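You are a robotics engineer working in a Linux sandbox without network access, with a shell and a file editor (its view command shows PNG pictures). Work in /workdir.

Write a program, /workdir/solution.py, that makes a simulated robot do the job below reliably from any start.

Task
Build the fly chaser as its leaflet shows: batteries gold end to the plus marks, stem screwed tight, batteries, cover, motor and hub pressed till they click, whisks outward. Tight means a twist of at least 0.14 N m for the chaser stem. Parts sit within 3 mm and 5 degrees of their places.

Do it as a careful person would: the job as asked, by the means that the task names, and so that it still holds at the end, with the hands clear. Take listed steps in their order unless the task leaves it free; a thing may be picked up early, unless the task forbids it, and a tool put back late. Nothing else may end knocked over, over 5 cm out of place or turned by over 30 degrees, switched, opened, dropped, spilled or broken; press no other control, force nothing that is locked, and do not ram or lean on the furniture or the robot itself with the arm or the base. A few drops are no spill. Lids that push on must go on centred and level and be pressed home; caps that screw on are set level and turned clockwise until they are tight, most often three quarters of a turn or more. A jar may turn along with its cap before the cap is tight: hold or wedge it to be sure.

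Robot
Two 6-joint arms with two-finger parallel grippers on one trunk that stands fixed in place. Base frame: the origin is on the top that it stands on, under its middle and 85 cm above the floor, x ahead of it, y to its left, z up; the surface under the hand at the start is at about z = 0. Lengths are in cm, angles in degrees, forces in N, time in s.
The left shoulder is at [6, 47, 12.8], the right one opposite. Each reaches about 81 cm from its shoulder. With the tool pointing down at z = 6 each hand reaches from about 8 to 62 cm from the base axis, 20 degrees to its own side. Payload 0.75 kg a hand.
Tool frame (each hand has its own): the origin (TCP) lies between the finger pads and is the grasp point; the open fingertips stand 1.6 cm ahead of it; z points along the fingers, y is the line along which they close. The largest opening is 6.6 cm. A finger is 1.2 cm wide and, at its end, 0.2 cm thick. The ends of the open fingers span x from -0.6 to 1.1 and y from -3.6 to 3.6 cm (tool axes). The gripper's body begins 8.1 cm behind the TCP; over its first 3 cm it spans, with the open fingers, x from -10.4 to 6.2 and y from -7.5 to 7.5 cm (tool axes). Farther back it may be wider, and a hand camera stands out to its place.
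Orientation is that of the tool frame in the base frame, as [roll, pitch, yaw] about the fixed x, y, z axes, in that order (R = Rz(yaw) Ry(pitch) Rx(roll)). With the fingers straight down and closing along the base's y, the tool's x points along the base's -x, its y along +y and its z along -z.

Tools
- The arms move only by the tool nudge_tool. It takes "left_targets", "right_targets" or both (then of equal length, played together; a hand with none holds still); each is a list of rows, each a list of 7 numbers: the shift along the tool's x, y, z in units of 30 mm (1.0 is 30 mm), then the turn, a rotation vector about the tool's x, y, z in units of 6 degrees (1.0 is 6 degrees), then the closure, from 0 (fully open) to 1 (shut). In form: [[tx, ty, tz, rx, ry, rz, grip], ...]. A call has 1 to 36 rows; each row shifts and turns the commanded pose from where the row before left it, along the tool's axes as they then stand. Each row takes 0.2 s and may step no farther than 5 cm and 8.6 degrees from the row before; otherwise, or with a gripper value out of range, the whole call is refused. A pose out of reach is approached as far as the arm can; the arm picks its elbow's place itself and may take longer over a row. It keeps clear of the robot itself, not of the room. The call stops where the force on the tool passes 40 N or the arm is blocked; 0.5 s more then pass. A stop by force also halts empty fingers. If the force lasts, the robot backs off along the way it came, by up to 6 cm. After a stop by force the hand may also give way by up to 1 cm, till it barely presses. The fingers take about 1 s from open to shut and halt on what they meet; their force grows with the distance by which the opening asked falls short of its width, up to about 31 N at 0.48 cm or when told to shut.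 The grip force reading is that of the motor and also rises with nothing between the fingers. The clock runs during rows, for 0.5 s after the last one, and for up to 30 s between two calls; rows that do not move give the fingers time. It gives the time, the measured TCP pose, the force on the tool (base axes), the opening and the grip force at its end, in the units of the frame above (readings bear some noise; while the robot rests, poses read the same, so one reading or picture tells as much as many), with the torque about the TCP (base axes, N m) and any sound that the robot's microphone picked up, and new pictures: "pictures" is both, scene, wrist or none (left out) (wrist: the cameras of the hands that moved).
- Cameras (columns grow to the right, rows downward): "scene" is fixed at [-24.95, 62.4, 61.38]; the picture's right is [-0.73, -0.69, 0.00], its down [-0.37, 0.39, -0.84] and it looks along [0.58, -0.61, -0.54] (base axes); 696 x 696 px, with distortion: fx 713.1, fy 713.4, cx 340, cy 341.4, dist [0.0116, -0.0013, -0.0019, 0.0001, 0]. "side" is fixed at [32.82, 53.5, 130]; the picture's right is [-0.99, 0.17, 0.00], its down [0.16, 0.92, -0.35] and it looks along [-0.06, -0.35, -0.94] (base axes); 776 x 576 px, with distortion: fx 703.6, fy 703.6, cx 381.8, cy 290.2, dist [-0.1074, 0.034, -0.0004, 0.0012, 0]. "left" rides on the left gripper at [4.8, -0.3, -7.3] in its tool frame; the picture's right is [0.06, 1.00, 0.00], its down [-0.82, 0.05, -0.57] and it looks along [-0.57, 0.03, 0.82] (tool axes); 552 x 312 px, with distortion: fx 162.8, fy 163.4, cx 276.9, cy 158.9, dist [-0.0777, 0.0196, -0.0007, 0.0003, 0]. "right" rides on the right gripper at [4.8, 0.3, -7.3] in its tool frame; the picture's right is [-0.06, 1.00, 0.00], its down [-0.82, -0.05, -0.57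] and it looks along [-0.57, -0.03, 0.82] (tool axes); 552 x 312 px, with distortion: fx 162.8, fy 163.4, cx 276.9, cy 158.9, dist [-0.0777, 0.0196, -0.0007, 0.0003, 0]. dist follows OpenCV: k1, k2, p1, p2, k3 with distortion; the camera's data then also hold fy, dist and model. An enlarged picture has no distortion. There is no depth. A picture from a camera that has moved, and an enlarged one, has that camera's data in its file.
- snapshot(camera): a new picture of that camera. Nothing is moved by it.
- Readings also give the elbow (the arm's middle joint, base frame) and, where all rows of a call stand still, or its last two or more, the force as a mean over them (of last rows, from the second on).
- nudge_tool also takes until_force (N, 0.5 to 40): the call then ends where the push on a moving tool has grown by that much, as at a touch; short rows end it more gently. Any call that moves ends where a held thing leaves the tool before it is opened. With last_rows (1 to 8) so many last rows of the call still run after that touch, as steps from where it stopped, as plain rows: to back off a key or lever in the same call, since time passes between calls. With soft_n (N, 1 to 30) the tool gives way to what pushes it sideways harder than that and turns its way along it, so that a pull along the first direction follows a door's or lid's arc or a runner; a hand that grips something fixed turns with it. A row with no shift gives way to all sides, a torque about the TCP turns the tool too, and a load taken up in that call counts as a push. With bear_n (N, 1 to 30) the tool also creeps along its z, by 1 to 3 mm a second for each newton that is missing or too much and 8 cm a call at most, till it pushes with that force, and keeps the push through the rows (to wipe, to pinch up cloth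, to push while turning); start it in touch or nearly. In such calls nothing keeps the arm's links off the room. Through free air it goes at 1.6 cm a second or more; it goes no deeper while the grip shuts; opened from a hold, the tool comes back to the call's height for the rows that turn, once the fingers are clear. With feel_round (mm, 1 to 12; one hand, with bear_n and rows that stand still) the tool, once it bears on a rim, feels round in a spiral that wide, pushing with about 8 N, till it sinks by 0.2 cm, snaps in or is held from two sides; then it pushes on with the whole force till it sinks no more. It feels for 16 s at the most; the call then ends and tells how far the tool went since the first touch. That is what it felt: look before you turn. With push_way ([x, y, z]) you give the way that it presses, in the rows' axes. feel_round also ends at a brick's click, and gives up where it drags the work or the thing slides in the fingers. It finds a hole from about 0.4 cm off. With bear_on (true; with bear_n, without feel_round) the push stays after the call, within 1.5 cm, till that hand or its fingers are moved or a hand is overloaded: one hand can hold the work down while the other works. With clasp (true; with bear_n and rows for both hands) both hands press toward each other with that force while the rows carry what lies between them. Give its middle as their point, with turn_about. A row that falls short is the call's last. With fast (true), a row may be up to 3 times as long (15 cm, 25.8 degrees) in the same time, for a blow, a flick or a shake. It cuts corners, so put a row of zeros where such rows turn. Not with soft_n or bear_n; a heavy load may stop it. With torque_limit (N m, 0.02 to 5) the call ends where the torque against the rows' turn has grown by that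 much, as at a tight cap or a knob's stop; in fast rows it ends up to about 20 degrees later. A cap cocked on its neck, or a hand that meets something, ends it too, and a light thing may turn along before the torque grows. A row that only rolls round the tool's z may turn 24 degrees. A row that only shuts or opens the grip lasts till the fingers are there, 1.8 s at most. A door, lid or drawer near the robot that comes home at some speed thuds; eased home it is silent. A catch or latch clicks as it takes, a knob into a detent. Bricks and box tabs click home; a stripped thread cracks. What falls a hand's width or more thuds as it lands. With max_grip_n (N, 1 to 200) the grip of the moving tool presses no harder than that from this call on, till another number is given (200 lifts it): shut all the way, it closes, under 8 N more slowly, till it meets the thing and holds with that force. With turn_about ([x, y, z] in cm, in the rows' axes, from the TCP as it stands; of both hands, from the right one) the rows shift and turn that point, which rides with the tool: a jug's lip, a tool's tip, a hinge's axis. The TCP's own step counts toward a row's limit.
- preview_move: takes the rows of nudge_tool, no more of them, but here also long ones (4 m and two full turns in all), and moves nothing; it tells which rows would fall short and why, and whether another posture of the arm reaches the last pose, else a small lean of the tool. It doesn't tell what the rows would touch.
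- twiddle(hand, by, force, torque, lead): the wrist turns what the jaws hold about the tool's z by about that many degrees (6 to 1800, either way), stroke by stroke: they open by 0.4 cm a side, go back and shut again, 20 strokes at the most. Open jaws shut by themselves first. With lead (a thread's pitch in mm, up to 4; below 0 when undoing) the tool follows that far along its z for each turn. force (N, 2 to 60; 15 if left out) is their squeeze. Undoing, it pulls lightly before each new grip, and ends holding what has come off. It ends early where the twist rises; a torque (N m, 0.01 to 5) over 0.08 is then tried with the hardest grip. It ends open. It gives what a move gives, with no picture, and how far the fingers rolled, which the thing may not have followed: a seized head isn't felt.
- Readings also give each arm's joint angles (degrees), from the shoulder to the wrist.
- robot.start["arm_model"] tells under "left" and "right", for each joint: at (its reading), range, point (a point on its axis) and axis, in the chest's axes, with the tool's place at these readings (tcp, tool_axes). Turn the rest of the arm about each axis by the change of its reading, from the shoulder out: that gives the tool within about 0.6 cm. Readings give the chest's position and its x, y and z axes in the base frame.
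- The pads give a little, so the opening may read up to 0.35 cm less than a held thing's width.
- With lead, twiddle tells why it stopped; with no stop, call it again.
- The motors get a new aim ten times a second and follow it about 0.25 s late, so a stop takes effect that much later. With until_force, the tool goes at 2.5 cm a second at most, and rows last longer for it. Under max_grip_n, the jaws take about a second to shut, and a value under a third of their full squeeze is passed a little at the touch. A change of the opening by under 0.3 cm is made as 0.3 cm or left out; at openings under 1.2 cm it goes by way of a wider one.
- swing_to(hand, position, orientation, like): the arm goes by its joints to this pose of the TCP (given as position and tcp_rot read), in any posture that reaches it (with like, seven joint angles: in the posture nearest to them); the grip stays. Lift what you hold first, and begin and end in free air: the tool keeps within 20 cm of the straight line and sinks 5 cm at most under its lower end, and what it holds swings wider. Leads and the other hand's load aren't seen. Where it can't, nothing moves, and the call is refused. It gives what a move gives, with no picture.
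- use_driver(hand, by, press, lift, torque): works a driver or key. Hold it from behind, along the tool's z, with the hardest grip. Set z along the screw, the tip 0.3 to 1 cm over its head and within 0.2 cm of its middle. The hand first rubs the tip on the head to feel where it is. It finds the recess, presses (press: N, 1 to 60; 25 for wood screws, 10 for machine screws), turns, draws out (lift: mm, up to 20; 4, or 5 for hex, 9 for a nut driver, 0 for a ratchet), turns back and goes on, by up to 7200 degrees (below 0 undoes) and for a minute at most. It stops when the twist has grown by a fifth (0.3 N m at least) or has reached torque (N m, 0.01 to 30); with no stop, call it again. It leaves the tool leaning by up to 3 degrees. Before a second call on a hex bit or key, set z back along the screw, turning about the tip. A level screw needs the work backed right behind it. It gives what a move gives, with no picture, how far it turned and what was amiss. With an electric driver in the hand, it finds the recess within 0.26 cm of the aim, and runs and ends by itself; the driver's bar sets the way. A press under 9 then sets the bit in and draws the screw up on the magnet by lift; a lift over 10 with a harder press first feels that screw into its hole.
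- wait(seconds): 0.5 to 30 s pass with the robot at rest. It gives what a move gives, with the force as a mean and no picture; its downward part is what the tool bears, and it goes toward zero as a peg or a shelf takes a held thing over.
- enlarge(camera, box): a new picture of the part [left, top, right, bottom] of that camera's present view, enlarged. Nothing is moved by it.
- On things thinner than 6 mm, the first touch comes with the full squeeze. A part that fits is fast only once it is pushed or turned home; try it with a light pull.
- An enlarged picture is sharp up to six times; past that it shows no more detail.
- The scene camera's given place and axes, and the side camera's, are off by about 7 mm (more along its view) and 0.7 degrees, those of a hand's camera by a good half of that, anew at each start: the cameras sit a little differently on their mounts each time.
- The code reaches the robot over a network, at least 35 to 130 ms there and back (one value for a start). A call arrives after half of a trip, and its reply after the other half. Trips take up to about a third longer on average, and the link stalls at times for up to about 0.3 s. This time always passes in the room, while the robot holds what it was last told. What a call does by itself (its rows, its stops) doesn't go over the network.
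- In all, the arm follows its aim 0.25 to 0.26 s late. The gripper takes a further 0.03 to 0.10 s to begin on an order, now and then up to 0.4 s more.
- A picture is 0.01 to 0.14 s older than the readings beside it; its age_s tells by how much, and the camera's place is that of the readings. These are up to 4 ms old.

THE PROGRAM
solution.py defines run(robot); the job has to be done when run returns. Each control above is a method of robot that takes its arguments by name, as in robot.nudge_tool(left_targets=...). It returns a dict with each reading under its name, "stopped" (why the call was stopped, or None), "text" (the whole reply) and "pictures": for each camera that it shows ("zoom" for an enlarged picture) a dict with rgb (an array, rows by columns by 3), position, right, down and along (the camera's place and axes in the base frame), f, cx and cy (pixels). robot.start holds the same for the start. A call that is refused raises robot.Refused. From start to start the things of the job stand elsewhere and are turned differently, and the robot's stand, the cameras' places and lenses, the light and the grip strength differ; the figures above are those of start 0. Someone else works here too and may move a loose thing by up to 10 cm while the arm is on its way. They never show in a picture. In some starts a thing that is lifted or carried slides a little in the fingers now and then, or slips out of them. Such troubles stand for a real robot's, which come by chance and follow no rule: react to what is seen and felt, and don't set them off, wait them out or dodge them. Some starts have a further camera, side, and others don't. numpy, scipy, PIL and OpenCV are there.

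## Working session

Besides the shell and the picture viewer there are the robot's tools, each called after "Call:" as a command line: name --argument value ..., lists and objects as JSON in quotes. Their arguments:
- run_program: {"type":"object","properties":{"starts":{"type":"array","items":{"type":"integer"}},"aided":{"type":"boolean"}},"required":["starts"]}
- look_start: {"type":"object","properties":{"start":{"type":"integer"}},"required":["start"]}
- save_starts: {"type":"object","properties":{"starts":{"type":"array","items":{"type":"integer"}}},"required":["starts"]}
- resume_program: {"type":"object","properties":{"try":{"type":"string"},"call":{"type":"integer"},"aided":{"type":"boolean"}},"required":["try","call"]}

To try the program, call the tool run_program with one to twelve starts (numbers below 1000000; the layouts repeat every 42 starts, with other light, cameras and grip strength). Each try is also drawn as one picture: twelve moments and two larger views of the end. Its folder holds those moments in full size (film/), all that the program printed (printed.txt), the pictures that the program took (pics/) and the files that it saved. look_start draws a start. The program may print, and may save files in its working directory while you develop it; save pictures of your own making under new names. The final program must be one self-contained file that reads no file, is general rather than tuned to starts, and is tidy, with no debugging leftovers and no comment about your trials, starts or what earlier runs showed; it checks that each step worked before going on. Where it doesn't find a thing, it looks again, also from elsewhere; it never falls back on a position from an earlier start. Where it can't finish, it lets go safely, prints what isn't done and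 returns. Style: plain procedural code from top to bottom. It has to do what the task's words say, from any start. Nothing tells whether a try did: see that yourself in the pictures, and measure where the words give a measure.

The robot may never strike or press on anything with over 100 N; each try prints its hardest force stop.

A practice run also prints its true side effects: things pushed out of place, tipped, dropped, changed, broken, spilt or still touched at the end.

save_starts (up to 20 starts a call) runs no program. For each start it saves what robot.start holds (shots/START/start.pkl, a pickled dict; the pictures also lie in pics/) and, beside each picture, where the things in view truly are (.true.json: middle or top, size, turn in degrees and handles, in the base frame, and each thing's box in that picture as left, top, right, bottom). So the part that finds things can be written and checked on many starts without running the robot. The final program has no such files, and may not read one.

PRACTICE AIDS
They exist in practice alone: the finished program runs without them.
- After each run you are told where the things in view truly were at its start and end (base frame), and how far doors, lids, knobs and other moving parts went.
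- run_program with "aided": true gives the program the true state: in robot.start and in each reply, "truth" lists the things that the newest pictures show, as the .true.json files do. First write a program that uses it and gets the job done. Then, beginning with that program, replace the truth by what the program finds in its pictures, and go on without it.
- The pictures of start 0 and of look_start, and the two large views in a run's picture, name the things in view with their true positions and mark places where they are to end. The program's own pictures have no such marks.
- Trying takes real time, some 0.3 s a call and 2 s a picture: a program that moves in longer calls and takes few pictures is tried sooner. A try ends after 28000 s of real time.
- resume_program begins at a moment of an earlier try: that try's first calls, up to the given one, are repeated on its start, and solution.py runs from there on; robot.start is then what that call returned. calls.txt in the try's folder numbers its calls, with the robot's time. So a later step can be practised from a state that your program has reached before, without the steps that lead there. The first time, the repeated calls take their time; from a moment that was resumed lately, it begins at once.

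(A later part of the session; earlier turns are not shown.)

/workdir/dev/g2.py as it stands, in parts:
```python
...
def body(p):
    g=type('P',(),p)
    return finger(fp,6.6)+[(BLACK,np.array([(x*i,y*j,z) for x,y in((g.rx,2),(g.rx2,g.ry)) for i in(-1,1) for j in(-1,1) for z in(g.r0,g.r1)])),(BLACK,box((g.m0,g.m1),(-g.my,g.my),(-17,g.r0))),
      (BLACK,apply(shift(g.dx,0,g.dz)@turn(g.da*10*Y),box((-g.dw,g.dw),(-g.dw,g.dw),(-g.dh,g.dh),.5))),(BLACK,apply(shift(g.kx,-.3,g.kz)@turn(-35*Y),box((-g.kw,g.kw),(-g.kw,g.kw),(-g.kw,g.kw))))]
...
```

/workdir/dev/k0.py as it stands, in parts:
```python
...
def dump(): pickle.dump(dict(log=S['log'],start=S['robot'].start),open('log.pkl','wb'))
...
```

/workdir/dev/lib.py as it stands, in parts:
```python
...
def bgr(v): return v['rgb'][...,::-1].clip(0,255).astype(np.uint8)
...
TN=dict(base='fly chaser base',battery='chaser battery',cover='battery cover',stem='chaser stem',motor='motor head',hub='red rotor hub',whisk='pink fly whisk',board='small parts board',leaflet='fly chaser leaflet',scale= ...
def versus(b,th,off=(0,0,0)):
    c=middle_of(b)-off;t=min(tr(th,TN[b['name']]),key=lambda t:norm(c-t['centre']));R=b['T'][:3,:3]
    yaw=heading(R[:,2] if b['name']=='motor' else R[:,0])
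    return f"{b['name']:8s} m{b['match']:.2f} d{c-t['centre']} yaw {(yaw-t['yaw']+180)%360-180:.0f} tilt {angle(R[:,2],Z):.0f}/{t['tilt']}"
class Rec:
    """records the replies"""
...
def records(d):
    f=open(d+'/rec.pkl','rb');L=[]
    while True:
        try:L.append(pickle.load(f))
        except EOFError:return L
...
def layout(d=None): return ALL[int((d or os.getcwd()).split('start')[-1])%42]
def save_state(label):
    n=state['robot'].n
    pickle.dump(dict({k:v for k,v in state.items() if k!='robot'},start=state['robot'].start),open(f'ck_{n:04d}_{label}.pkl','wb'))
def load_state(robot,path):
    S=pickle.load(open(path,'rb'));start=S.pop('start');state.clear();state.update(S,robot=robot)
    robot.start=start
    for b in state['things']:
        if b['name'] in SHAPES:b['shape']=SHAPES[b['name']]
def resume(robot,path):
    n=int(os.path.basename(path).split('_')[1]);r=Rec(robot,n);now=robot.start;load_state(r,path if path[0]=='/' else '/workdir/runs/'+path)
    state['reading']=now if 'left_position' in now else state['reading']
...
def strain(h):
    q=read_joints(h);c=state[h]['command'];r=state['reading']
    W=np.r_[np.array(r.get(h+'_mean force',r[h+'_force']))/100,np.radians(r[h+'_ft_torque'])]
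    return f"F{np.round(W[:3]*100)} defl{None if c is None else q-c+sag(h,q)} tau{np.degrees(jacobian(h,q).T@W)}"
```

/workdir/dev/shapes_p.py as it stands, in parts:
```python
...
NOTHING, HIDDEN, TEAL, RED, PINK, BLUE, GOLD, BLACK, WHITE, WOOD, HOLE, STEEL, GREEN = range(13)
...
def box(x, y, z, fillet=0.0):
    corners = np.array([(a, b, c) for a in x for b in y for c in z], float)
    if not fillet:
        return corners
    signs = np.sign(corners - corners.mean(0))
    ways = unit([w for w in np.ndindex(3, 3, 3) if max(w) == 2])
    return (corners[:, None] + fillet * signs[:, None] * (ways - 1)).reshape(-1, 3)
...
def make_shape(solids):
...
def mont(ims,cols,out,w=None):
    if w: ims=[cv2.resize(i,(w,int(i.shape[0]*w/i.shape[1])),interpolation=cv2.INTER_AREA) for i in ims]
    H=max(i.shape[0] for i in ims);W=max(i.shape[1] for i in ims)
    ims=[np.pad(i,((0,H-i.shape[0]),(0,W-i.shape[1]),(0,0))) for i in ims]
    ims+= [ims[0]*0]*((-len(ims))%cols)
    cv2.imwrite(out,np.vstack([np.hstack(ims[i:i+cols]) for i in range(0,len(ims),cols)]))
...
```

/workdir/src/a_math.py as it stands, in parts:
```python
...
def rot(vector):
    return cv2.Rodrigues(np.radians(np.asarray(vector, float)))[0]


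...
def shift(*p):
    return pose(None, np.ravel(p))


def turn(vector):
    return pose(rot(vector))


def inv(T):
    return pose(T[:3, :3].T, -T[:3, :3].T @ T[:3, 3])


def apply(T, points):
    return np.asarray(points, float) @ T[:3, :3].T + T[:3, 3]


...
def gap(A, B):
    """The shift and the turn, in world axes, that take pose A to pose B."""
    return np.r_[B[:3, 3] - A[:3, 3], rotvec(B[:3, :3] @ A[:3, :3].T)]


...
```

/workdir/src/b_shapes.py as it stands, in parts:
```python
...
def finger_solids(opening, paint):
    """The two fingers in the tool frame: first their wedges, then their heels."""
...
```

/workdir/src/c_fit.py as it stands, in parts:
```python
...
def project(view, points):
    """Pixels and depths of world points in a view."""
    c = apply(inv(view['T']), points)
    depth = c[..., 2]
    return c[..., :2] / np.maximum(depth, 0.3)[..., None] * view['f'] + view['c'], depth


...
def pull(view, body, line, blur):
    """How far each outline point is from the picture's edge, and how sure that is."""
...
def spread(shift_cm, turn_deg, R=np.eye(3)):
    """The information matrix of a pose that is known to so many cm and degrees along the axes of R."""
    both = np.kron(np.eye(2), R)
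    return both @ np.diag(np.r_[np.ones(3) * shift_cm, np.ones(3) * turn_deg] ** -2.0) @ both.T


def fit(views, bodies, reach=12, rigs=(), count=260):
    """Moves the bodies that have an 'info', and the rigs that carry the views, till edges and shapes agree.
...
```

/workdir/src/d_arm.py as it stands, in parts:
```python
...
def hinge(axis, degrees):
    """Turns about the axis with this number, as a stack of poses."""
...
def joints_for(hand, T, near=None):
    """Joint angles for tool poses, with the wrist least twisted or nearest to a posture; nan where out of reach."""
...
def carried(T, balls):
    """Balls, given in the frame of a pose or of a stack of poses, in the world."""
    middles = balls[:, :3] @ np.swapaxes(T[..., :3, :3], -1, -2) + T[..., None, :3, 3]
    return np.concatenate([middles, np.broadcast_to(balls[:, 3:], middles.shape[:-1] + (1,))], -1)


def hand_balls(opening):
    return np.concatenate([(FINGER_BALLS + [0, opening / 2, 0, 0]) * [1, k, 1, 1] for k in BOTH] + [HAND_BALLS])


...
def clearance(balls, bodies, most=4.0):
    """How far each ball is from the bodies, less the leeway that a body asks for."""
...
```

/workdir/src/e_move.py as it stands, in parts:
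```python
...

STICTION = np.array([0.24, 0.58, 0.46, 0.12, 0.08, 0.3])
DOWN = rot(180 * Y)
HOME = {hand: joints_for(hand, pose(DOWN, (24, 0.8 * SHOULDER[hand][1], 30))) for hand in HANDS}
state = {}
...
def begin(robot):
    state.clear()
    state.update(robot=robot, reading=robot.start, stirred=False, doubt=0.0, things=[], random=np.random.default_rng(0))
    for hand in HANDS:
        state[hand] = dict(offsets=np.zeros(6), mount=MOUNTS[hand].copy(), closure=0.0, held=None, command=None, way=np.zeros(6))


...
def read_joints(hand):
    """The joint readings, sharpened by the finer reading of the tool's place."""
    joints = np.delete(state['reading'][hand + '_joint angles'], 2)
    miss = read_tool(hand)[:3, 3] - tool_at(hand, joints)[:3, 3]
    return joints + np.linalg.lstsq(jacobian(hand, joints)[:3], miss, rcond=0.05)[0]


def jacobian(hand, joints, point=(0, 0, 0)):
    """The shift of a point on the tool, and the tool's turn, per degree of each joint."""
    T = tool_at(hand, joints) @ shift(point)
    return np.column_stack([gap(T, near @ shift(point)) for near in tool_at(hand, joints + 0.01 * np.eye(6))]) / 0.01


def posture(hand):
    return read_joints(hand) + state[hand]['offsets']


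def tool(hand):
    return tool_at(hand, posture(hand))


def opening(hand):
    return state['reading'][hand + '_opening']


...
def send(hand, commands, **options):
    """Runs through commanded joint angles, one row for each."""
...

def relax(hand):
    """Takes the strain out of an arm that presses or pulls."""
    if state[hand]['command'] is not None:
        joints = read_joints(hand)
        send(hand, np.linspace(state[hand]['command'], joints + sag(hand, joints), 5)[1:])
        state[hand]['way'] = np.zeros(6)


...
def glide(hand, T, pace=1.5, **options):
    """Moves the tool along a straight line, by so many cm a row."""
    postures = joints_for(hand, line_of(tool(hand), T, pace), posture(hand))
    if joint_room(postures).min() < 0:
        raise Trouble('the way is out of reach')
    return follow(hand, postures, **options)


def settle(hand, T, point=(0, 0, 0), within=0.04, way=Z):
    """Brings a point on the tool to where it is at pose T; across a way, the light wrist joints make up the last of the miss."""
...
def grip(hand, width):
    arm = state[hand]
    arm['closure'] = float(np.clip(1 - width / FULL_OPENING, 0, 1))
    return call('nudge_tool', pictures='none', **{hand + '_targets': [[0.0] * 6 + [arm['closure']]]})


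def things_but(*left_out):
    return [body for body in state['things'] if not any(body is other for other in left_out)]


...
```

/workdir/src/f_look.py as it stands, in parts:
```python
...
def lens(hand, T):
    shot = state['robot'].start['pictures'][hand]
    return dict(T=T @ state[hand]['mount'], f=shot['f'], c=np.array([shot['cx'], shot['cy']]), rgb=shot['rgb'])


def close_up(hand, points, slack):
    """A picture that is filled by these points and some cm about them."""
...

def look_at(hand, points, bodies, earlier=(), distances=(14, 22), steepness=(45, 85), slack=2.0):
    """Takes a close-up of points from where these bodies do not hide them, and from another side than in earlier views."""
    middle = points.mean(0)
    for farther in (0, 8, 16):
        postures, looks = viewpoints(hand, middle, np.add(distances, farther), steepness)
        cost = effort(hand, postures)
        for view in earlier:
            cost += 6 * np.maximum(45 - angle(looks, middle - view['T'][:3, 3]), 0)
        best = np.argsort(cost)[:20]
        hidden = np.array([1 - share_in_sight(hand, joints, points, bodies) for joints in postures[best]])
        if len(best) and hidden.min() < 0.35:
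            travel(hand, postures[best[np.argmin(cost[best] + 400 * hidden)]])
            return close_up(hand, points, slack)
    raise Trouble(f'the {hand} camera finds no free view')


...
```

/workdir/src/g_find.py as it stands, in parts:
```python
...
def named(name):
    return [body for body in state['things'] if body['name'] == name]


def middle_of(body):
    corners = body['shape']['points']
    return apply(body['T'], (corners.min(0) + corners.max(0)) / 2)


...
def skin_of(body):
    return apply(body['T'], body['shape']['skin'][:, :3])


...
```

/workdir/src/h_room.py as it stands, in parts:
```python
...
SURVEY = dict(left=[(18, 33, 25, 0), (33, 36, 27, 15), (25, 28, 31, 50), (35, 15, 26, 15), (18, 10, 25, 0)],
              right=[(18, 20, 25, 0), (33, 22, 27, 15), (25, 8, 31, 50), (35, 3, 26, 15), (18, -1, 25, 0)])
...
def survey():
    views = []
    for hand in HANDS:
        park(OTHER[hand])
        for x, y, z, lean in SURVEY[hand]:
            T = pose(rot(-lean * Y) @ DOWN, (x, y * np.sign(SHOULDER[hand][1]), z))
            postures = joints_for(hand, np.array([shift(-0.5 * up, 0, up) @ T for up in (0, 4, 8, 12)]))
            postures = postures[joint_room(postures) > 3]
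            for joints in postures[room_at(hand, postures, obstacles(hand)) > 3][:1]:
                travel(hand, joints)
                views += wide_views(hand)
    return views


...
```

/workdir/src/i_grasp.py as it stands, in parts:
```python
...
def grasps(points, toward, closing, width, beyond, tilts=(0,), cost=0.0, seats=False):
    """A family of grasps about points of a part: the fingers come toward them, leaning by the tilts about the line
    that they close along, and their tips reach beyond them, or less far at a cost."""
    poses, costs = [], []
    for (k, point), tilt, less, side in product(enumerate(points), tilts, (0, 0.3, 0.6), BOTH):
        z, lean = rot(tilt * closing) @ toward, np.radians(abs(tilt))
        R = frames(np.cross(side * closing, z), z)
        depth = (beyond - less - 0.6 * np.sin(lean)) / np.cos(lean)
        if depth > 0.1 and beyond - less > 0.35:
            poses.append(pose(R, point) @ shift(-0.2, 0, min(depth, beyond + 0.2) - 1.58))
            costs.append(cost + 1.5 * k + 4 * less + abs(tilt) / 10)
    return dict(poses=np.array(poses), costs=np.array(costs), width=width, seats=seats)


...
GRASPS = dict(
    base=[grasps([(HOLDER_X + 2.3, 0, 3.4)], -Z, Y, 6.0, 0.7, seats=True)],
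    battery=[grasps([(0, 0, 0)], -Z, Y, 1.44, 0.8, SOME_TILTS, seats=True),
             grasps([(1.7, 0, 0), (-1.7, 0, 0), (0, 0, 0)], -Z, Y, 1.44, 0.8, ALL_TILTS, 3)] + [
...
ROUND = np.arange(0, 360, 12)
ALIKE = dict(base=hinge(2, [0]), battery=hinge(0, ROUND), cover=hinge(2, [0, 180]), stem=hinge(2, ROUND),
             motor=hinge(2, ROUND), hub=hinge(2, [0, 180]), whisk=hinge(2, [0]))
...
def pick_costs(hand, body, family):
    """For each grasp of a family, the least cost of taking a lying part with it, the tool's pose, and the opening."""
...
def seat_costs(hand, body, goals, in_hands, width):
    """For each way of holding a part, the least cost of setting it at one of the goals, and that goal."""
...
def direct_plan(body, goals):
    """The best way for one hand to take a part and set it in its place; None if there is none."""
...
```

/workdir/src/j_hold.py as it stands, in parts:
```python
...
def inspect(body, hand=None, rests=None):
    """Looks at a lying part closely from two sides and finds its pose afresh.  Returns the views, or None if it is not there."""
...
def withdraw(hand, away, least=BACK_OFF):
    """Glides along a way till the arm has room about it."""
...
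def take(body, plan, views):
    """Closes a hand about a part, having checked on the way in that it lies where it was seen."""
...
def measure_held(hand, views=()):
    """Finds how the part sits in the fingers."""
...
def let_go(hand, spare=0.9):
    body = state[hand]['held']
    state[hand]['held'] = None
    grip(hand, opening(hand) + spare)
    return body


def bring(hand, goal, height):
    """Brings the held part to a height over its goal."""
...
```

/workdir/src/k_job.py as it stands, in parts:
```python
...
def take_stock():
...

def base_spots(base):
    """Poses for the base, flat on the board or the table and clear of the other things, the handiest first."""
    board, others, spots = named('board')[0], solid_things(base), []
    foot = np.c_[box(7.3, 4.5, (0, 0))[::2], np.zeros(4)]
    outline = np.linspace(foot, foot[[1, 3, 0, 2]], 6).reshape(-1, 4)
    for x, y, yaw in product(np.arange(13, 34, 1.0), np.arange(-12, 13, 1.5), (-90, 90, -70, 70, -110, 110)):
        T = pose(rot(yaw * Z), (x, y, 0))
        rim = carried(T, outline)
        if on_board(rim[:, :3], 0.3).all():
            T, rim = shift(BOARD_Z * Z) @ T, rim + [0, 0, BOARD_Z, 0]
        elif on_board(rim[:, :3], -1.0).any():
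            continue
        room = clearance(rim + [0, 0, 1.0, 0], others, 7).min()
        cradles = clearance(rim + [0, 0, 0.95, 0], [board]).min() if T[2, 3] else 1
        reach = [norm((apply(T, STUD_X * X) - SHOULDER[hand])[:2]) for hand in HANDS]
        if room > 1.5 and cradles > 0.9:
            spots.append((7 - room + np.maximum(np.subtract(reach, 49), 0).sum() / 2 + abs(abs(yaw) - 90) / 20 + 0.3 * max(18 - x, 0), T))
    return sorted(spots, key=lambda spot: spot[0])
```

```bash
cd /workdir; python - <<'E'
p='src/e_move.py';s=open(p).read()
s=s.replace("STICTION = np.array([0.24, 0.58, 0.46, 0.12, 0.08, 0.3])","STICTION = np.array([0.24, 0.58, 0.46, 0.12, 0.08, 0.3])\nSTIFFNESS = np.array([1.2, 3.7, 3.2, 1.1, 1.3, 0.4])")
s=s.replace('''def relax(hand):''','''def lean(hand, force, point, rows=4):
    """Adds a force, in N, to what a point on the tool presses with: each joint is strained by its share."""
    arm = state[hand]
    if arm['command'] is None:
        arm['command'] = read_joints(hand)
    torques = np.degrees(force @ jacobian(hand, posture(hand), point)[:3]) / 100
    return send(hand, np.linspace(arm['command'], arm['command'] + torques / STIFFNESS, rows + 1)[1:])


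def relax(hand):''')
open(p,'w').write(s)
p='src/h_room.py';s=open(p).read()
s=s.replace("for x, y, z, lean in SURVEY[hand]:","for x, y, z, tilt in SURVEY[hand]:").replace("rot(-lean * Y)","rot(-tilt * Y)")
open(p,'w').write(s)
p='src/i_grasp.py';s=open(p).read()
s=s.replace("z, lean = rot","z, slant = rot").replace("np.sin(lean)) / np.cos(lean)","np.sin(slant)) / np.cos(slant)")
s=s.replace("    base=[grasps([(HOLDER_X + 2.3, 0, 3.4)], -Z, Y, 6.0, 0.7, seats=True)],\n","").replace("base=hinge(2, [0]), ","")
open(p,'w').write(s)
p='src/k_job.py';s=open(p).read()
s=s[:s.index('\n\ndef base_spots')]
open(p,'w').write(s)
E
cat > src/j_seat.py <<'E'


# ---------------------------------------------------------------------------
# Setting parts in their places
# ---------------------------------------------------------------------------

# For each part: what it goes on, its seats there, how far over a seat it begins to enter, and the point that enters first.
JOINTS = dict(
    battery=dict(on='base', seats=[shift(HOLDER_X, k * CELL_Y, 3.28) for k in BOTH], entry=1.2, tip=(0, 0, 0)),
    cover=dict(on='base', seats=[shift(HOLDER_X, 0, DECK_Z)], entry=2.01, tip=(0, 0, 0)),
    stem=dict(on='base', seats=[shift(STUD_X, 0, 2.49)], entry=1.36, tip=(0, 0, 0)),
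    motor=dict(on='stem', seats=[shift(0, 0, 12)], entry=1.4, tip=(0, 0, 0)),
    hub=dict(on='motor', seats=[shift(0, 0, 4.48)], entry=1.2, tip=(0, 0, 0)),
    whisk=dict(on='hub', seats=[turn(a * Z) @ shift(SOCKET_X, 0, 1.59) for a in (0, 180)], entry=1.21, tip=(0, 0, -1.2)))


def hand_shape(hand):
    """The fingers and the body of a gripper, as they hide things from the other hand's camera."""
    solids = finger_solids(opening(hand) + 0.1, HIDDEN) + [(HIDDEN, box((-2.8, 2.8), 7.6, (-11, -7.8)))]
    return dict(shape=make_shape(solids), T=tool(hand))


def surroundings(*left_out):
    return [dict(shape=body['shape'], T=body['T']) for body in things_but(*left_out) if body['name'] not in ('table', 'zone', 'trunk')]


def place_watcher(hand, points):
    """Puts the other hand's camera where it sees these points from the side; False if there is no such place."""
    own = dict(T=lens(hand, tool(hand))['T'])
    try:
        grip(OTHER[hand], FULL_OPENING)
        look_at(OTHER[hand], points, [hand_shape(hand)], [own], (13, 24), (8, 45), across=tool(hand)[:3, 0])
    except Trouble:
        return False
    return True


def compare(hand, target, points, watched, reach, doubt):
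    """Measures the held part and what it goes on in the same pictures.  Returns how well the worse of them matches."""
    part, T = state[hand]['held'], tool(hand)
    views, rigs = [close_up(hand, points, 1.0)], []
    if watched:
        view = close_up(OTHER[hand], points, 1.5)
        view.update(hiders=view['hiders'] + [hand_shape(hand)], rig=dict(T=view['T'], info=spread(0.4, 0.25)))
        views, rigs = views + [view], [view['rig']]
    held = dict(shape=part['shape'], T=part['T'], prior=part['T'], info=spread((0.15, 0.05, 0.15), (1, 2.5, 1), T[:3, :3]))
    fixed = dict(shape=target['shape'], T=target['T'], prior=target['T'], info=spread(*doubt))
    for step in (reach, 9):
        lines = fit(views, [held, fixed] + surroundings(part, target), step, rigs)
    print('   cmp', round(held['match'], 2), round(fixed['match'], 2), 'held', gap(inv(T) @ part['T'], inv(T) @ held['T']), 'on', gap(target['T'], fixed['T']))
    dump(views, lines)
    part.update(T=held['T'], in_hand=inv(tool(hand)) @ held['T'])
    target['T'] = fixed['T']
    return min(held['match'], fixed['match'])
E
python - <<'E'
p='/workdir/src/f_look.py';s=open(p).read()
s=s.replace("steepness=(45, 85), slack=2.0):","steepness=(45, 85), slack=2.0, across=None):")
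s=s.replace("""        best = np.argsort(cost)[:20]
""","""        if across is not None:
            cost += 150 * abs(looks @ across)
        best = np.argsort(cost)[:20]
""")
open(p,'w').write(s)
E
sed -n '/def mkview/,$p' dev/shapes_p.py
```

```text
def mkview(p):
    return dict(T=pose(Rotation.from_matrix(np.column_stack([p['right'],p['down'],p['along']])).as_matrix(),p['position']),f=p['f'],c=np.array([p['cx'],p['cy']]),rgb=cv2.GaussianBlur(p['rgb'].astype(np.float32),(0,0),0.7))
def draw(view,bodies,scale=2,lines=None):
    im=cv2.resize(view['rgb'][...,::-1].clip(0,255).astype(np.uint8),None,fx=scale,fy=scale,interpolation=cv2.INTER_CUBIC)
    for b in bodies:
        if not b.get('used','info' in b): continue
        l=outline(view,b,bodies+view.get('hiders',[]),1500)
        if len(l['px'])==0: continue
        edge_scores(view,l,4); e,w,_,_=pull(view,b,l,1.2)
        for p,ww in zip(l['px'],w):
            cv2.circle(im,tuple(np.rint(((p+.5)*scale-.5)*16).astype(int)),14,(0,255,0) if ww>.4 else (255,0,255),-1,cv2.LINE_AA,4)
    return im
def mont(ims,cols,out,w=None):
    if w: ims=[cv2.resize(i,(w,int(i.shape[0]*w/i.shape[1])),interpolation=cv2.INTER_AREA) for i in ims]
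    H=max(i.shape[0] for i in ims);W=max(i.shape[1] for i in ims)
    ims=[np.pad(i,((0,H-i.shape[0]),(0,W-i.shape[1]),(0,0))) for i in ims]
    ims+= [ims[0]*0]*((-len(ims))%cols)
    cv2.imwrite(out,np.vstack([np.hstack(ims[i:i+cols]) for i in range(0,len(ims),cols)]))
def fit_dims(build,par,free,obs,iters=4,width=5,sig=0.15):
    """obs: list of (views, body, others); refines par and the body poses together"""
    par=dict(par); p0=dict(par)
    for it in range(iters):
        sh=make_shape(build(par)); P0=sh['points']
        dP=[(np.concatenate([c for _,c in build({**par,k:par[k]+1e-3})])-P0)/1e-3 for k in free]
        H=np.eye(len(free))/sig**2; g=np.array([(p0[k]-par[k])/sig**2 for k in free]); back=[]
        for views,body,others in obs:
            body['shape']=sh; Js=[];es=[];ws=[]
            for v in views:
                l=outline(v,body,[body]+others+v.get('hiders',[]),900)
                if len(l['px'])<4: continue
                edge_scores(v,l,width*2); e,w,sl,wd=pull(v,body,l,max(1.0,width*(1-it/max(iters-2,1))))
                E=sh['edges'][l['edge']];t=l['part'][:,None]
                Jp=np.column_stack([np.sum(((d[E[:,0]]*(1-t)+d[E[:,1]]*t)@body['T'][:3,:3].T)*sl,1) for d in dP])
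                Js.append(np.c_[sl,np.radians(np.cross(wd-body['T'][:3,3],sl)),Jp]);es.append(e);ws.append(w)
            if not Js: continue
            J=np.vstack(Js);e=np.concatenate(es);w=np.concatenate(ws)/2
            A=J.T@(J*w[:,None]);b=J.T@(e*w);A[:6,:6]+=body['info'];Ai=np.linalg.inv(A[:6,:6])
            H+=A[6:,6:]-A[6:,:6]@Ai@A[:6,6:];g+=b[6:]-A[6:,:6]@Ai@b[:6];back.append((body,Ai,A[:6,6:],b[:6]))
        s=np.linalg.solve(H,g)
        for k,d in zip(free,s):par[k]+=d
        for body,Ai,B,b in back: body['T']=moved(body['T'],Ai@(b-B@s))
    sd=np.sqrt(np.diag(np.linalg.inv(H)))
    print(', '.join(f'{k}={par[k]:.3f}({d:.3f})' for k,d in zip(free,sd)))
    sh=make_shape(build(par))
    for _,body,_ in obs: body['shape']=sh
    return par
np.set_printoptions(precision=2,suppress=True,linewidth=200)
```

```bash
cd /workdir; cat >> dev/lib.py <<'E'
_nd=[0]
def dump(views,lines):
    ims=[]
    for v in views:
        im=bgr(v).copy()
        for vv,b,l in lines:
            if vv is v:
                w=pull(v,b,l,1.2)[1];px=project(v,apply(b['T'],l['local']))[0]
                for p,ww in zip(px,w):cv2.circle(im,tuple(np.rint(p*16).astype(int)),18,(0,255,0) if ww>.4 else (255,0,255),-1,cv2.LINE_AA,4)
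        ims.append(im)
    _nd[0]+=1;mont(ims,len(ims),f'fit{_nd[0]:02d}.jpg',640)
def extra(r): return {k:v for k,v in r.items() if not k.startswith(('left_','right_','chest')) and k not in('text','t','truth','pictures','stops so far') and v}
def truth(name,r=None): return [(t['centre'],t['yaw'],t['tilt']) for t in (r or state['reading']).get('truth',[]) if t['name']==TN[name]]
E
cat > solution.py <<'E'
exec(open('/workdir/dev/lib.py').read())
def run(robot):
    resume(robot,'018_start0/ck_0100_stock.pkl');th=layout()
    base=named('base')[0];b=min(named('battery'),key=lambda b:b['T'][0,3]);J=JOINTS['battery']
    V=inspect(b);print(versus(b,th))
    plan=direct_plan(b,[base['T']@J['seats'][1]]);print(plan['hand'],plan['cost']);h=plan['hand']
    take(b,plan,V);withdraw(h,Z);measure_held(h)
    g=bring(h,base['T']@J['seats'][1],2.3);seat=inv(base['T'])@g
    at=lambda z:base['T']@shift(0,0,z)@seat@inv(b['in_hand'])
    glide(h,at(2.6));pts=np.r_[skin_of(b),apply(base['T']@seat,box(3.5,1.5,1))]
    w=place_watcher(h,pts);print('watch',w)
    compare(h,base,pts,w,24,(0.4,1.5))
    glide(h,at(1.6),.5);settle(h,at(1.6));compare(h,base,pts,w,14,(0.1,.5))
    settle(h,at(1.5));compare(h,base,pts,w,14,(0.1,.5));print(gap(at(1.5),tool(h)));save_state('hover')
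    r=glide(h,at(0),.25);print(gap(at(0),tool(h)),strain(h),extra(r))
    for k in range(6):
        r=lean(h,-5*base['T'][:3,2],b['in_hand'][:3,3]);print(gap(at(0),tool(h)),strain(h),extra(r))
        if r['stopped']:break
    compare(h,base,pts,w,14,(0.2,2));print(gap(base['T']@seat,b['T']))
    relax(h);let_go(h,.6);withdraw(h,Z);save_state('bat1')
E
```

```text
(no output)
```

Call:
resume_program --try "018_start0" --call 100 --aided true

```text
start 0: the program crashed; ended at 96 s after 7 calls; force stops 0; side effects: none; picture: runs/022_start0/film.png
truly, at the start (base frame, cm): fly chaser base middle [23.0, -0.1, 2.8], turned -18.0 degrees; pink fly whisk middle [33.4, 30.1, 2.0], turned 146.0 degrees; pink fly whisk middle [40.5, 15.7, 2.3], turned 116.0 degrees; chaser battery middle [23.0, 29.3, 1.5], turned 61.0 degrees; chaser battery middle [48.8, 34.0, 0.7], turned 117.0 degrees; battery cover middle [21.6, -14.0, 2.8], turned -156.0 degrees; chaser stem middle [37.7, -14.0, 7.5], turned 90.0 degrees; motor head middle [46.2, -15.2, 1.6], turned 20.0 degrees; red rotor hub middle [29.5, -22.5, 1.6], turned -155.0 degrees; market dial scale pan middle [58.4, 22.7, 20.3], slid to 0.0 (shut 0.0, open 1.6); small parts board middle [32.2, 1.0, 1.6], turned -90.0 degrees; fly chaser leaflet middle [58.0, -9.5, 13.3], turned -90.0 degrees; market dial scale middle [58.0, 22.7, 8.5], turned -94.0 degrees; cookie can lid middle [26.5, 38.5, 0.2], turned 90.0 degrees; label printer print button middle [51.0, 39.5, 7.8], slid to -0.0 (shut 0.0, open 0.2); order card middle [28.0, -37.0, 0.0], turned -90.0 degrees
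truly, at the end (base frame, cm): fly chaser base middle [23.0, -0.1, 2.8], turned -18.0 degrees; pink fly whisk middle [33.4, 30.1, 2.0], turned 146.0 degrees; pink fly whisk middle [40.5, 15.7, 2.3], turned 116.0 degrees; chaser battery middle [23.0, 29.3, 1.5], turned 61.0 degrees; chaser battery middle [48.8, 34.0, 0.7], turned 117.0 degrees; battery cover middle [21.6, -14.0, 2.8], turned -156.0 degrees; chaser stem middle [37.7, -14.0, 7.5], turned 90.0 degrees; motor head middle [46.2, -15.2, 1.6], turned 20.0 degrees; red rotor hub middle [29.5, -22.5, 1.6], turned -155.0 degrees; cookie can lid middle [26.5, 38.5, 0.2], turned 90.0 degrees; empty cookie can middle [27.0, 49.0, 5.0], turned 90.0 degrees; label printer print button middle [51.0, 39.5, 7.8], slid to -0.0 (shut 0.0, open 0.2); small parts board middle [32.2, 1.0, 1.6], turned -90.0 degrees; market dial scale middle [58.0, 22.7, 8.5], turned -94.0 degrees; order card middle [28.0, -37.0, 0.0], turned -90.0 degrees; label printer middle [53.3, 42.0, 5.1], turned -90.0 degrees
truly, parts that move: market dial scale pan slides from 0 (shut) to 16 (open) mm: 0 at the start, 0 to 0 on the way, 0 at the end; label printer print button slides from 0 (shut) to 2 (open) mm: -0 at the start, -0 to -0 on the way, -0 at the end; impulse bag sealer press arm turns from -24 (shut) to 0 (open) degrees: -24 at the start, -24 to -24 on the way, -24 at the end; impulse bag sealer film dial turns from 0 (shut) to 90 (open) degrees: 0 at the start, 0 to 0 on the way, 0 at the end
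battery  m0.83 d[-0.23 -0.    0.09] yaw 1 tilt 4/11
Traceback (most recent call last):
  File "solution.py", line 6, in run
    plan=direct_plan(b,[base['T']@J['seats'][1]]);print(plan['hand'],plan['cost']);h=plan['hand']
                                                        ~~~~^^^^^^^^
TypeError: 'NoneType' object is not subscriptable
```

```bash
cd /workdir; cat >> dev/lib.py <<'E'
def offline_state(path):
    class R: Refused=KeyError;n=0
    load_state(R(),glob.glob('/workdir/runs/'+path)[0])
E
python - <<'E'
exec(open('/workdir/dev/lib.py').read())
offline_state('018_start0/ck_0100*')
base=named('base')[0];b=min(named('battery'),key=lambda b:b['T'][0,3]);J=JOINTS['battery'];fam=GRASPS['battery'][0]
c,P,w=pick_costs('left',b,fam);print(c)
for s in J['seats']:print(seat_costs('left',b,[base['T']@s],np.linalg.inv(fam['poses']),1.44)[0])
for k in (0,2,4):
  T=base['T']@J['seats'][1]@fam['poses'][k];B=carried(T,hand_balls(1.94));r=clearance(B,[base]);i=r.argmin();print(r.min(),apply(inv(base['T']),B[i,:3]),B[i,3],joints_for('left',T))
E
```

```text
[  inf   inf   inf   inf   inf   inf 20.42 13.54   inf   inf   inf   inf   inf   inf 19.54   inf   inf   inf   inf   inf]
[1.73 1.19 1.23 0.69 3.06 2.13 2.59 1.71 2.63 2.55 2.22 2.08  inf  inf 6.79 5.37  inf  inf 7.14 6.32]
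[1.75 1.17 1.24 0.67 3.08 2.1  2.62 1.69 2.64 2.54 2.23 2.07  inf  inf 7.36 6.4   inf  inf 6.9  6.86]
0.16583353 [-2.3   3.05  4.26] 0.36 [  72.94   27.75   85.87   -1.84   65.94 -124.19]
0.25999928 [-2.3   2.88  3.91] 0.26 [  72.95   27.51   85.65   -1.83   66.4  -124.2 ]
-0.047233433 [-2.09  3.05  4.2 ] 0.36 [  68.79   32.71   77.68    7.87   76.77 -131.3 ]
```

```bash
cd /workdir; ls runs/022_start0/pics | tail; python - <<'E'
exec(open('/workdir/dev/lib.py').read())
L=records('runs/022_start0');ims=[cv2.imdecode(r['pictures']['zoom']['rgb'],-1)[...,::-1] for n,k,r in L if n=='enlarge'];print(ims[0].shape);mont(ims,2,'pics/a.png',640)
offline_state('018_start0/ck_0100*');print(named('board')[0]['T'])
E
```

```text
115_zoom.json
115_zoom.png
119_zoom.json
119_zoom.png
123_zoom.json
123_zoom.png
(315, 552, 3)
[[ 1.   -0.   -0.   32.08]
 [ 0.    1.    0.    1.01]
 [ 0.   -0.    1.   -0.  ]
 [ 0.    0.    0.    1.  ]]
```

View /workdir/pics/a.png

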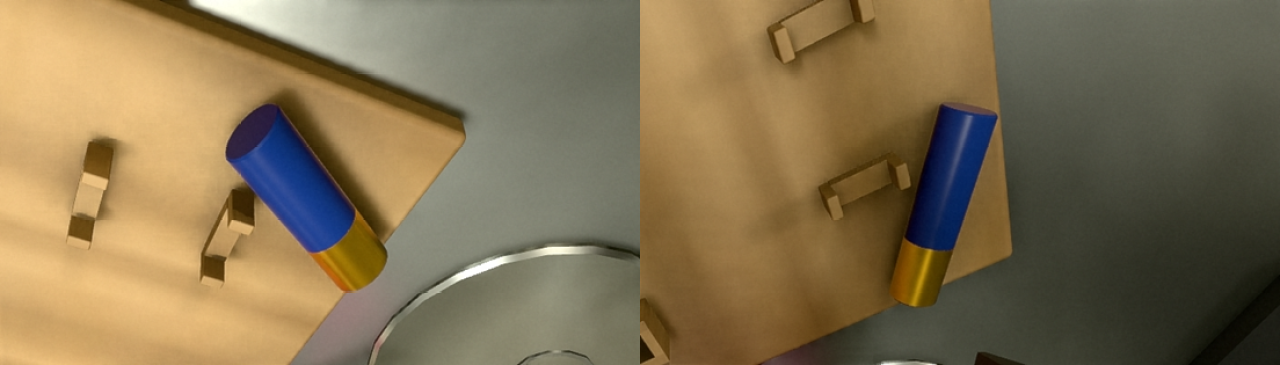

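```bash
cd /workdir; cat > solution.py <<'E'
exec(open('/workdir/dev/lib.py').read())
def run(robot):
    begin(Rec(robot));th=layout()
    take_stock();save_state('stock')
    for b in state['things']:
        if b['name'] in PARTS:
            try:print(versus(b,th))
            except Exception:print(b['name'],'no truth')
E
```

```text
(no output)
```

Call:
run_program --starts '[18,20,35]' --aided true

```text
start 18: the program ran to its end; ended at 82 s after 99 calls; force stops 0; side effects: none; picture: runs/023_start18/film.png
truly, at the start (base frame, cm): fly chaser base middle [29.7, 2.5, 2.9], turned 115.0 degrees; pink fly whisk middle [32.2, 22.4, 2.4], turned -90.0 degrees; pink fly whisk middle [43.5, 20.4, 0.9], turned -70.0 degrees; chaser battery middle [23.1, 35.1, 0.7], turned -14.0 degrees; chaser battery middle [24.8, 21.6, 1.7], turned -89.0 degrees; battery cover middle [23.1, -15.7, 2.8], turned -27.0 degrees; chaser stem middle [37.7, -14.0, 7.5], turned 90.0 degrees; motor head middle [40.3, 5.4, 2.4], turned -134.0 degrees; red rotor hub middle [23.0, -24.9, 1.6], turned 140.0 degrees; market dial scale pan middle [62.9, 24.2, 20.3], slid to -0.0 (shut 0.0, open 1.6); cookie can lid middle [26.8, 39.2, 0.2], turned 93.0 degrees; market dial scale middle [62.6, 24.3, 8.5], turned -101.0 degrees; small parts board middle [32.2, 1.0, 1.6], turned -90.0 degrees; label printer roll cover middle [58.3, 42.0, 10.4], turned to -0.0 degrees (shut 0.0, open 100.0); label printer middle [53.2, 42.0, 5.1], turned -90.0 degrees; empty cookie can middle [27.0, 49.0, 5.0], turned 90.0 degrees
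truly, at the end (base frame, cm): fly chaser base middle [29.7, 2.5, 2.9], turned 115.0 degrees; pink fly whisk middle [32.2, 22.4, 2.4], turned -90.0 degrees; pink fly whisk middle [43.5, 20.4, 0.9], turned -70.0 degrees; chaser battery middle [23.1, 35.1, 0.7], turned -14.0 degrees; chaser battery middle [24.8, 21.6, 1.7], turned -89.0 degrees; battery cover middle [23.1, -15.7, 2.8], turned -27.0 degrees; chaser stem middle [37.7, -14.0, 7.5], turned 90.0 degrees; motor head middle [40.3, 5.4, 2.4], turned -134.0 degrees; red rotor hub middle [23.0, -24.9, 1.6], turned 140.0 degrees; small parts board middle [32.2, 1.0, 1.6], turned -90.0 degrees; order card middle [28.0, -37.0, 0.0], turned -90.0 degrees; wafer rolls bag middle [32.0, -53.9, 1.3]; cookie can lid middle [26.8, 39.2, 0.2], turned 93.0 degrees; impulse bag sealer press arm middle [55.0, -46.4, 13.2], turned to -24.0 degrees (shut -24.0, open 0.0); fly chaser leaflet middle [56.8, -9.6, 13.3], turned -92.0 degrees; empty cookie can middle [27.0, 49.0, 5.0], turned 90.0 degrees
truly, parts that move: market dial scale pan slides from 0 (shut) to 16 (open) mm: -0 at the start, -0 to -0 on the way, -0 at the end; label printer roll cover turns from 0 (shut) to 100 (open) degrees: -0 at the start, -0 to -0 on the way, -0 at the end; can seamer lifting lever turns from 0 (shut) to 50 (open) degrees: 0 at the start, 0 to 0 on the way, 0 at the end; label printer print button slides from 0 (shut) to 2 (open) mm: -0 at the start, -0 to -0 on the way, -0 at the end; impulse bag sealer press arm turns from -24 (shut) to 0 (open) degrees: -24 at the start, -24 to -24 on the way, -24 at the end
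cal 40 [ 3.  2.  3.  4.  1.  2.  3.  3.  4.  2.  3.  5.  3.  4.  3.  2.  5.  6.  2.  2.  6.  2.  5.  4.  9.  4.  3.  3.  4.  3. 28. 12. 42.  1.  3.  1.  1.  5.  7. 11.] [ 0.11 -0.4   0.03 -0.52  3.41 -0.62] [-0.24 -0.57  0.29  1.38  2.48 -0.5 ]
base     m0.83 d[-1.01  0.12 -0.02] yaw -0 tilt 0/0
whisk    m0.64 d[-1.14  0.18  0.35] yaw 0 tilt 3/0
whisk    m0.83 d[-1.06  0.25  0.2 ] yaw 1 tilt 12/12
battery  m0.63 d[-1.08  0.21  0.09] yaw -0 tilt 15/124
battery  m0.69 d[-1.07  0.24  0.1 ] yaw -0 tilt 6/6
motor    m0.82 d[-1.15  0.23  0.25] yaw -89 tilt 89/90
hub      m0.67 d[-1.1   0.19  0.14] yaw -1 tilt 179/0
cover    m0.62 d[-1.08  0.18 -0.13] yaw -180 tilt 1/0
stem     m0.57 d[-1.07  0.16  0.03] yaw -96 tilt 0/0

start 20: the program ran to its end; ended at 92 s after 100 calls; force stops 0; side effects: none; picture: runs/023_start20/film.png
truly, at the start (base frame, cm): fly chaser base middle [22.5, 2.6, 2.8], turned -164.0 degrees; pink fly whisk middle [23.4, 38.7, 0.6], turned 35.0 degrees; pink fly whisk middle [40.8, 22.2, 0.8], turned -120.0 degrees; chaser battery middle [21.3, 28.5, 1.5], turned -95.0 degrees; chaser battery middle [36.9, 40.7, 0.7], turned -164.0 degrees; battery cover middle [22.6, -11.9, 2.8], turned -165.0 degrees; chaser stem middle [36.5, -8.9, 7.5], turned 88.0 degrees; motor head middle [39.9, -14.1, 2.4], turned 122.0 degrees; red rotor hub middle [25.9, -21.9, 1.6], turned -62.0 degrees; small parts board middle [31.4, 6.2, 1.6], turned -92.0 degrees; fly chaser leaflet middle [58.5, -4.6, 13.3], turned -89.0 degrees; market dial scale pan middle [58.0, 29.0, 20.3], slid to 0.0 (shut 0.0, open 1.6); order card middle [28.0, -32.0, 0.0], turned -90.0 degrees; market dial scale middle [57.7, 29.1, 8.5], turned -99.0 degrees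; cookie can lid middle [26.5, 43.5, 0.2], turned 90.0 degrees; label printer print button middle [51.0, 44.5, 7.8], slid to -0.0 (shut 0.0, open 0.2)
truly, at the end (base frame, cm): fly chaser base middle [22.5, 2.6, 2.8], turned -164.0 degrees; pink fly whisk middle [23.4, 38.7, 0.6], turned 35.0 degrees; pink fly whisk middle [40.8, 22.2, 0.8], turned -120.0 degrees; chaser battery middle [21.3, 28.5, 1.5], turned -95.0 degrees; chaser battery middle [36.9, 40.7, 0.7], turned -164.0 degrees; battery cover middle [22.6, -11.9, 2.8], turned -165.0 degrees; chaser stem middle [36.5, -8.9, 7.5], turned 88.0 degrees; motor head middle [39.9, -14.1, 2.4], turned 122.0 degrees; red rotor hub middle [25.9, -21.9, 1.6], turned -62.0 degrees; small parts board middle [31.4, 6.2, 1.6], turned -92.0 degrees; order card middle [28.0, -32.0, 0.0], turned -90.0 degrees; wafer rolls bag middle [32.0, -48.9, 1.3]; market dial scale pan middle [58.0, 29.0, 20.3], slid to 0.0 (shut 0.0, open 1.6); fly chaser leaflet middle [58.5, -4.6, 13.3], turned -89.0 degrees; market dial scale middle [57.7, 29.1, 8.5], turned -99.0 degrees; impulse bag sealer press arm middle [55.0, -41.4, 13.2], turned to -24.0 degrees (shut -24.0, open 0.0)
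truly, parts that move: market dial scale pan slides from 0 (shut) to 16 (open) mm: 0 at the start, 0 to 0 on the way, 0 at the end; label printer print button slides from 0 (shut) to 2 (open) mm: -0 at the start, -0 to -0 on the way, -0 at the end; impulse bag sealer press arm turns from -24 (shut) to 0 (open) degrees: -24 at the start, -24 to -24 on the way, -24 at the end; label printer roll cover turns from 0 (shut) to 100 (open) degrees: -0 at the start, -0 to -0 on the way, -0 at the end; impulse bag sealer film dial turns from 0 (shut) to 90 (open) degrees: 0 at the start, 0 to 0 on the way, 0 at the end
cal 41 [ 1.  4.  2.  4.  2.  5.  7.  3.  3.  2.  2.  3.  3.  6.  3.  3.  2.  4.  2.  2.  5.  3.  4.  2.  9.  8.  3.  3.  5.  5.  1.  2. 10.  7.  2.  2.  1.  4.  2.  5.  7.] [-1.98 -0.19 -0.09  3.03  0.91  0.8 ] [-0.3  -0.08 -0.2   2.82 -2.4  -0.99]
base     m0.74 d[ 0.48  0.2  -0.03] yaw 0 tilt 2/2
whisk    m0.66 d[-0.07  0.18  0.13] yaw 0 tilt 7/7
whisk    m0.65 d[0.19 0.52 0.05] yaw 1 tilt 5/5
battery  m0.69 d[0.27 0.18 0.12] yaw 1 tilt 23/11
battery  m0.80 d[-0.14  0.5   0.06] yaw 2 tilt 7/136
motor    m0.63 d[0.8  0.44 0.03] yaw -89 tilt 89/90
hub      m0.74 d[ 0.94  0.18 -0.03] yaw -179 tilt 92/0
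cover    m0.62 d[0.72 0.18 0.12] yaw -179 tilt 1/0
stem     m0.56 d[0.6  0.43 0.07] yaw -90 tilt 0/0

start 35: the program ran to its end; ended at 90 s after 100 calls; force stops 0; side effects: none; picture: runs/023_start35/film.png
truly, at the start (base frame, cm): fly chaser base middle [20.9, 2.8, 2.7], turned 15.0 degrees; pink fly whisk middle [32.2, 27.4, 2.4], turned -90.0 degrees; pink fly whisk middle [38.7, 27.4, 2.4], turned -90.0 degrees; chaser battery middle [20.0, 32.4, 1.4], turned -1.0 degrees; chaser battery middle [23.3, 26.4, 1.5], turned 27.0 degrees; battery cover middle [21.1, -10.3, 2.8], turned 20.0 degrees; chaser stem middle [37.7, -9.0, 7.5], turned 90.0 degrees; motor head middle [36.3, -21.4, 2.4], turned 133.0 degrees; red rotor hub middle [28.4, -27.3, 1.0], turned 19.0 degrees; fly chaser leaflet middle [56.2, -3.9, 13.3], turned -89.0 degrees; small parts board middle [32.2, 6.0, 1.6], turned -90.0 degrees; order card middle [28.0, -32.0, 0.0], turned -90.0 degrees; market dial scale pan middle [56.9, 28.3, 20.3], slid to 0.0 (shut 0.0, open 1.6); market dial scale middle [56.6, 28.3, 8.5], turned -95.0 degrees; cookie can lid middle [26.5, 43.5, 0.2], turned 90.0 degrees; impulse bag sealer press arm middle [55.0, -41.4, 13.2], turned to -24.0 degrees (shut -24.0, open 0.0)
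truly, at the end (base frame, cm): fly chaser base middle [20.9, 2.8, 2.7], turned 15.0 degrees; pink fly whisk middle [32.2, 27.4, 2.4], turned -90.0 degrees; pink fly whisk middle [38.7, 27.4, 2.4], turned -90.0 degrees; chaser battery middle [20.0, 32.4, 1.4], turned -1.0 degrees; chaser battery middle [23.3, 26.4, 1.5], turned 27.0 degrees; battery cover middle [21.1, -10.3, 2.8], turned 20.0 degrees; chaser stem middle [37.7, -9.0, 7.5], turned 90.0 degrees; motor head middle [36.3, -21.4, 2.4], turned 133.0 degrees; red rotor hub middle [28.4, -27.3, 1.0], turned 19.0 degrees; small parts board middle [32.2, 6.0, 1.6], turned -90.0 degrees; order card middle [28.0, -32.0, 0.0], turned -90.0 degrees; wafer rolls bag middle [32.0, -48.9, 1.3]; impulse bag sealer press arm middle [55.0, -41.4, 13.2], turned to -24.0 degrees (shut -24.0, open 0.0); cookie can lid middle [26.5, 43.5, 0.2], turned 90.0 degrees; impulse bag sealer film dial middle [49.9, -59.5, 5.6], turned to 0.0 degrees (shut 0.0, open 90.0); impulse bag sealer middle [50.0, -45.0, 4.3], turned -90.0 degrees
truly, parts that move: market dial scale pan slides from 0 (shut) to 16 (open) mm: 0 at the start, 0 to 0 on the way, 0 at the end; impulse bag sealer press arm turns from -24 (shut) to 0 (open) degrees: -24 at the start, -24 to -24 on the way, -24 at the end; label printer print button slides from 0 (shut) to 2 (open) mm: -0 at the start, -0 to -0 on the way, -0 at the end; label printer roll cover turns from 0 (shut) to 100 (open) degrees: -0 at the start, -0 to -0 on the way, -0 at the end; impulse bag sealer film dial turns from 0 (shut) to 90 (open) degrees: 0 at the start, 0 to 0 on the way, 0 at the end
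cal 41 [ 3.  2.  1.  2.  1.  2.  4.  1.  1.  2.  1.  1.  5.  2.  4.  3.  2.  2.  3.  3.  4.  2.  3.  3. 10.  5.  3.  2.  2.  1.  7.  2.  5.  1.  3.  2.  2.  1.  4.  4.  8.] [-1.35  0.29 -0.44  2.79  2.49  2.47] [ 0.63  0.28  0.25 -1.23 -0.32  0.03]
base     m0.84 d[-0.34 -0.02  0.05] yaw 1 tilt 2/3
whisk    m0.78 d[-0.62 -0.04  0.19] yaw 0 tilt 1/0
whisk    m0.87 d[-0.51  0.06 -0.09] yaw 0 tilt 1/0
battery  m0.88 d[-0.62 -0.01  0.16] yaw 0 tilt 16/15
battery  m0.86 d[-0.55 -0.07  0.22] yaw -0 tilt 9/11
motor    m0.82 d[-0.27  0.05 -0.04] yaw -90 tilt 90/90
hub      m0.78 d[-0.19 -0.02 -0.02] yaw 0 tilt 90/90
cover    m0.72 d[-0.21 -0.09 -0.  ] yaw 0 tilt 1/0
stem     m0.62 d[-0.29  0.02 -0.04] yaw -89 tilt 0/0
```

```bash
cd /workdir; ls runs/023*/ck*; python - <<'E'
exec(open('/workdir/dev/lib.py').read())
for s in (18,20,35):
  offline_state(f'023_start{s}/ck*');base=named('base')[0];T=dict(base=base['T'])
  for n,J in JOINTS.items():
    T[n]=T[J['on']]@J['seats'][0]
    for b in named(n):
        t=time.time();p=direct_plan(b,[T[n]]);print(s,n,middle_of(b),p and (p['hand'],round(p['cost'],1),p['open']),round(time.time()-t,1))
E
cat > solution.py <<'E'
exec(open('/workdir/dev/lib.py').read())
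def run(robot):
    resume(robot,glob.glob('/workdir/runs/023_start18/ck*')[0]);th=layout()
    base=named('base')[0];b=max(named('battery'),key=lambda b:b['T'][1,3]);J=JOINTS['battery']
    V=inspect(b);print(versus(b,th))
    plan=direct_plan(b,[base['T']@J['seats'][1]]);print(plan['hand'],plan['cost']);h=plan['hand']
    take(b,plan,V);withdraw(h,Z);measure_held(h)
    g=bring(h,base['T']@J['seats'][1],2.3);seat=inv(base['T'])@g
    at=lambda z:base['T']@shift(0,0,z)@seat@inv(b['in_hand'])
    glide(h,at(2.6));pts=np.r_[skin_of(b),apply(base['T']@seat,box(3.5,1.5,1))]
    w=place_watcher(h,pts);print('watch',w)
    compare(h,base,pts,w,24,(0.4,1.5))
    glide(h,at(1.6),.5);settle(h,at(1.6));compare(h,base,pts,w,14,(0.1,.5))
    settle(h,at(1.5));compare(h,base,pts,w,14,(0.1,.5));print(gap(at(1.5),tool(h)));save_state('hover')
    r=glide(h,at(0),.25);print(gap(at(0),tool(h)),strain(h),extra(r))
    for k in range(6):
        r=lean(h,-5*base['T'][:3,2],b['in_hand'][:3,3]);print(gap(at(0),tool(h)),strain(h),extra(r))
        if r['stopped']:break
    compare(h,base,pts,w,14,(0.2,2));print(gap(base['T']@seat,b['T']))
    relax(h);let_go(h,.6);withdraw(h,Z);save_state('bat1')
E
```

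```text
runs/023_start18/ck_0099_stock.pkl
runs/023_start20/ck_0100_stock.pkl
runs/023_start35/ck_0100_stock.pkl
18 battery [22.02 35.31  0.79] ('left', np.float64(12.5), np.float64(3.24)) 0.1
18 battery [23.73 21.84  1.8 ] None 0.1
18 cover [ 22.02 -15.52   2.67] None 0.2
18 stem [ 36.63 -13.84   7.53] None 0.1
18 motor [39.15  5.63  2.65] None 0.0
18 hub [ 21.9  -24.71   1.74] None 0.0
18 whisk [31.06 22.58  2.75] None 0.0
18 whisk [42.44 20.65  1.1 ] None 0.1
20 battery [21.57 28.68  1.62] ('left', np.float64(6.8), np.float64(3.24)) 0.2
20 battery [36.76 41.2   0.76] ('left', np.float64(4.7), np.float64(3.24)) 0.1
20 cover [ 23.32 -11.72   2.92] None 0.1
20 stem [37.1  -8.47  7.57] ('right', np.float64(0.5), np.float64(3.9800000000000004)) 0.3
20 motor [ 40.7  -13.66   2.43] None 0.0
20 hub [ 26.84 -21.72   1.57] None 0.0
20 whisk [23.33 38.88  0.73] ('left', np.float64(11.4), np.float64(3.2)) 0.1
20 whisk [40.99 22.72  0.85] ('left', np.float64(5.0), np.float64(3.2)) 0.0
35 battery [19.38 32.39  1.56] ('left', np.float64(13.1), np.float64(3.24)) 0.2
35 battery [22.75 26.33  1.72] ('left', np.float64(5.5), np.float64(3.24)) 0.2
35 cover [ 20.89 -10.39   2.8 ] ('right', np.float64(0.7), np.float64(3.12)) 0.2
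35 stem [37.41 -8.98  7.46] ('right', np.float64(2.3), np.float64(3.9800000000000004)) 0.3
35 motor [ 36.03 -21.35   2.36] None 0.0
35 hub [ 28.21 -27.32   0.98] None 0.0
35 whisk [31.58 27.36  2.59] ('left', np.float64(2.5), np.float64(3.2)) 0.1
35 whisk [38.19 27.46  2.31] ('left', np.float64(2.2), np.float64(3.2)) 0.1
```

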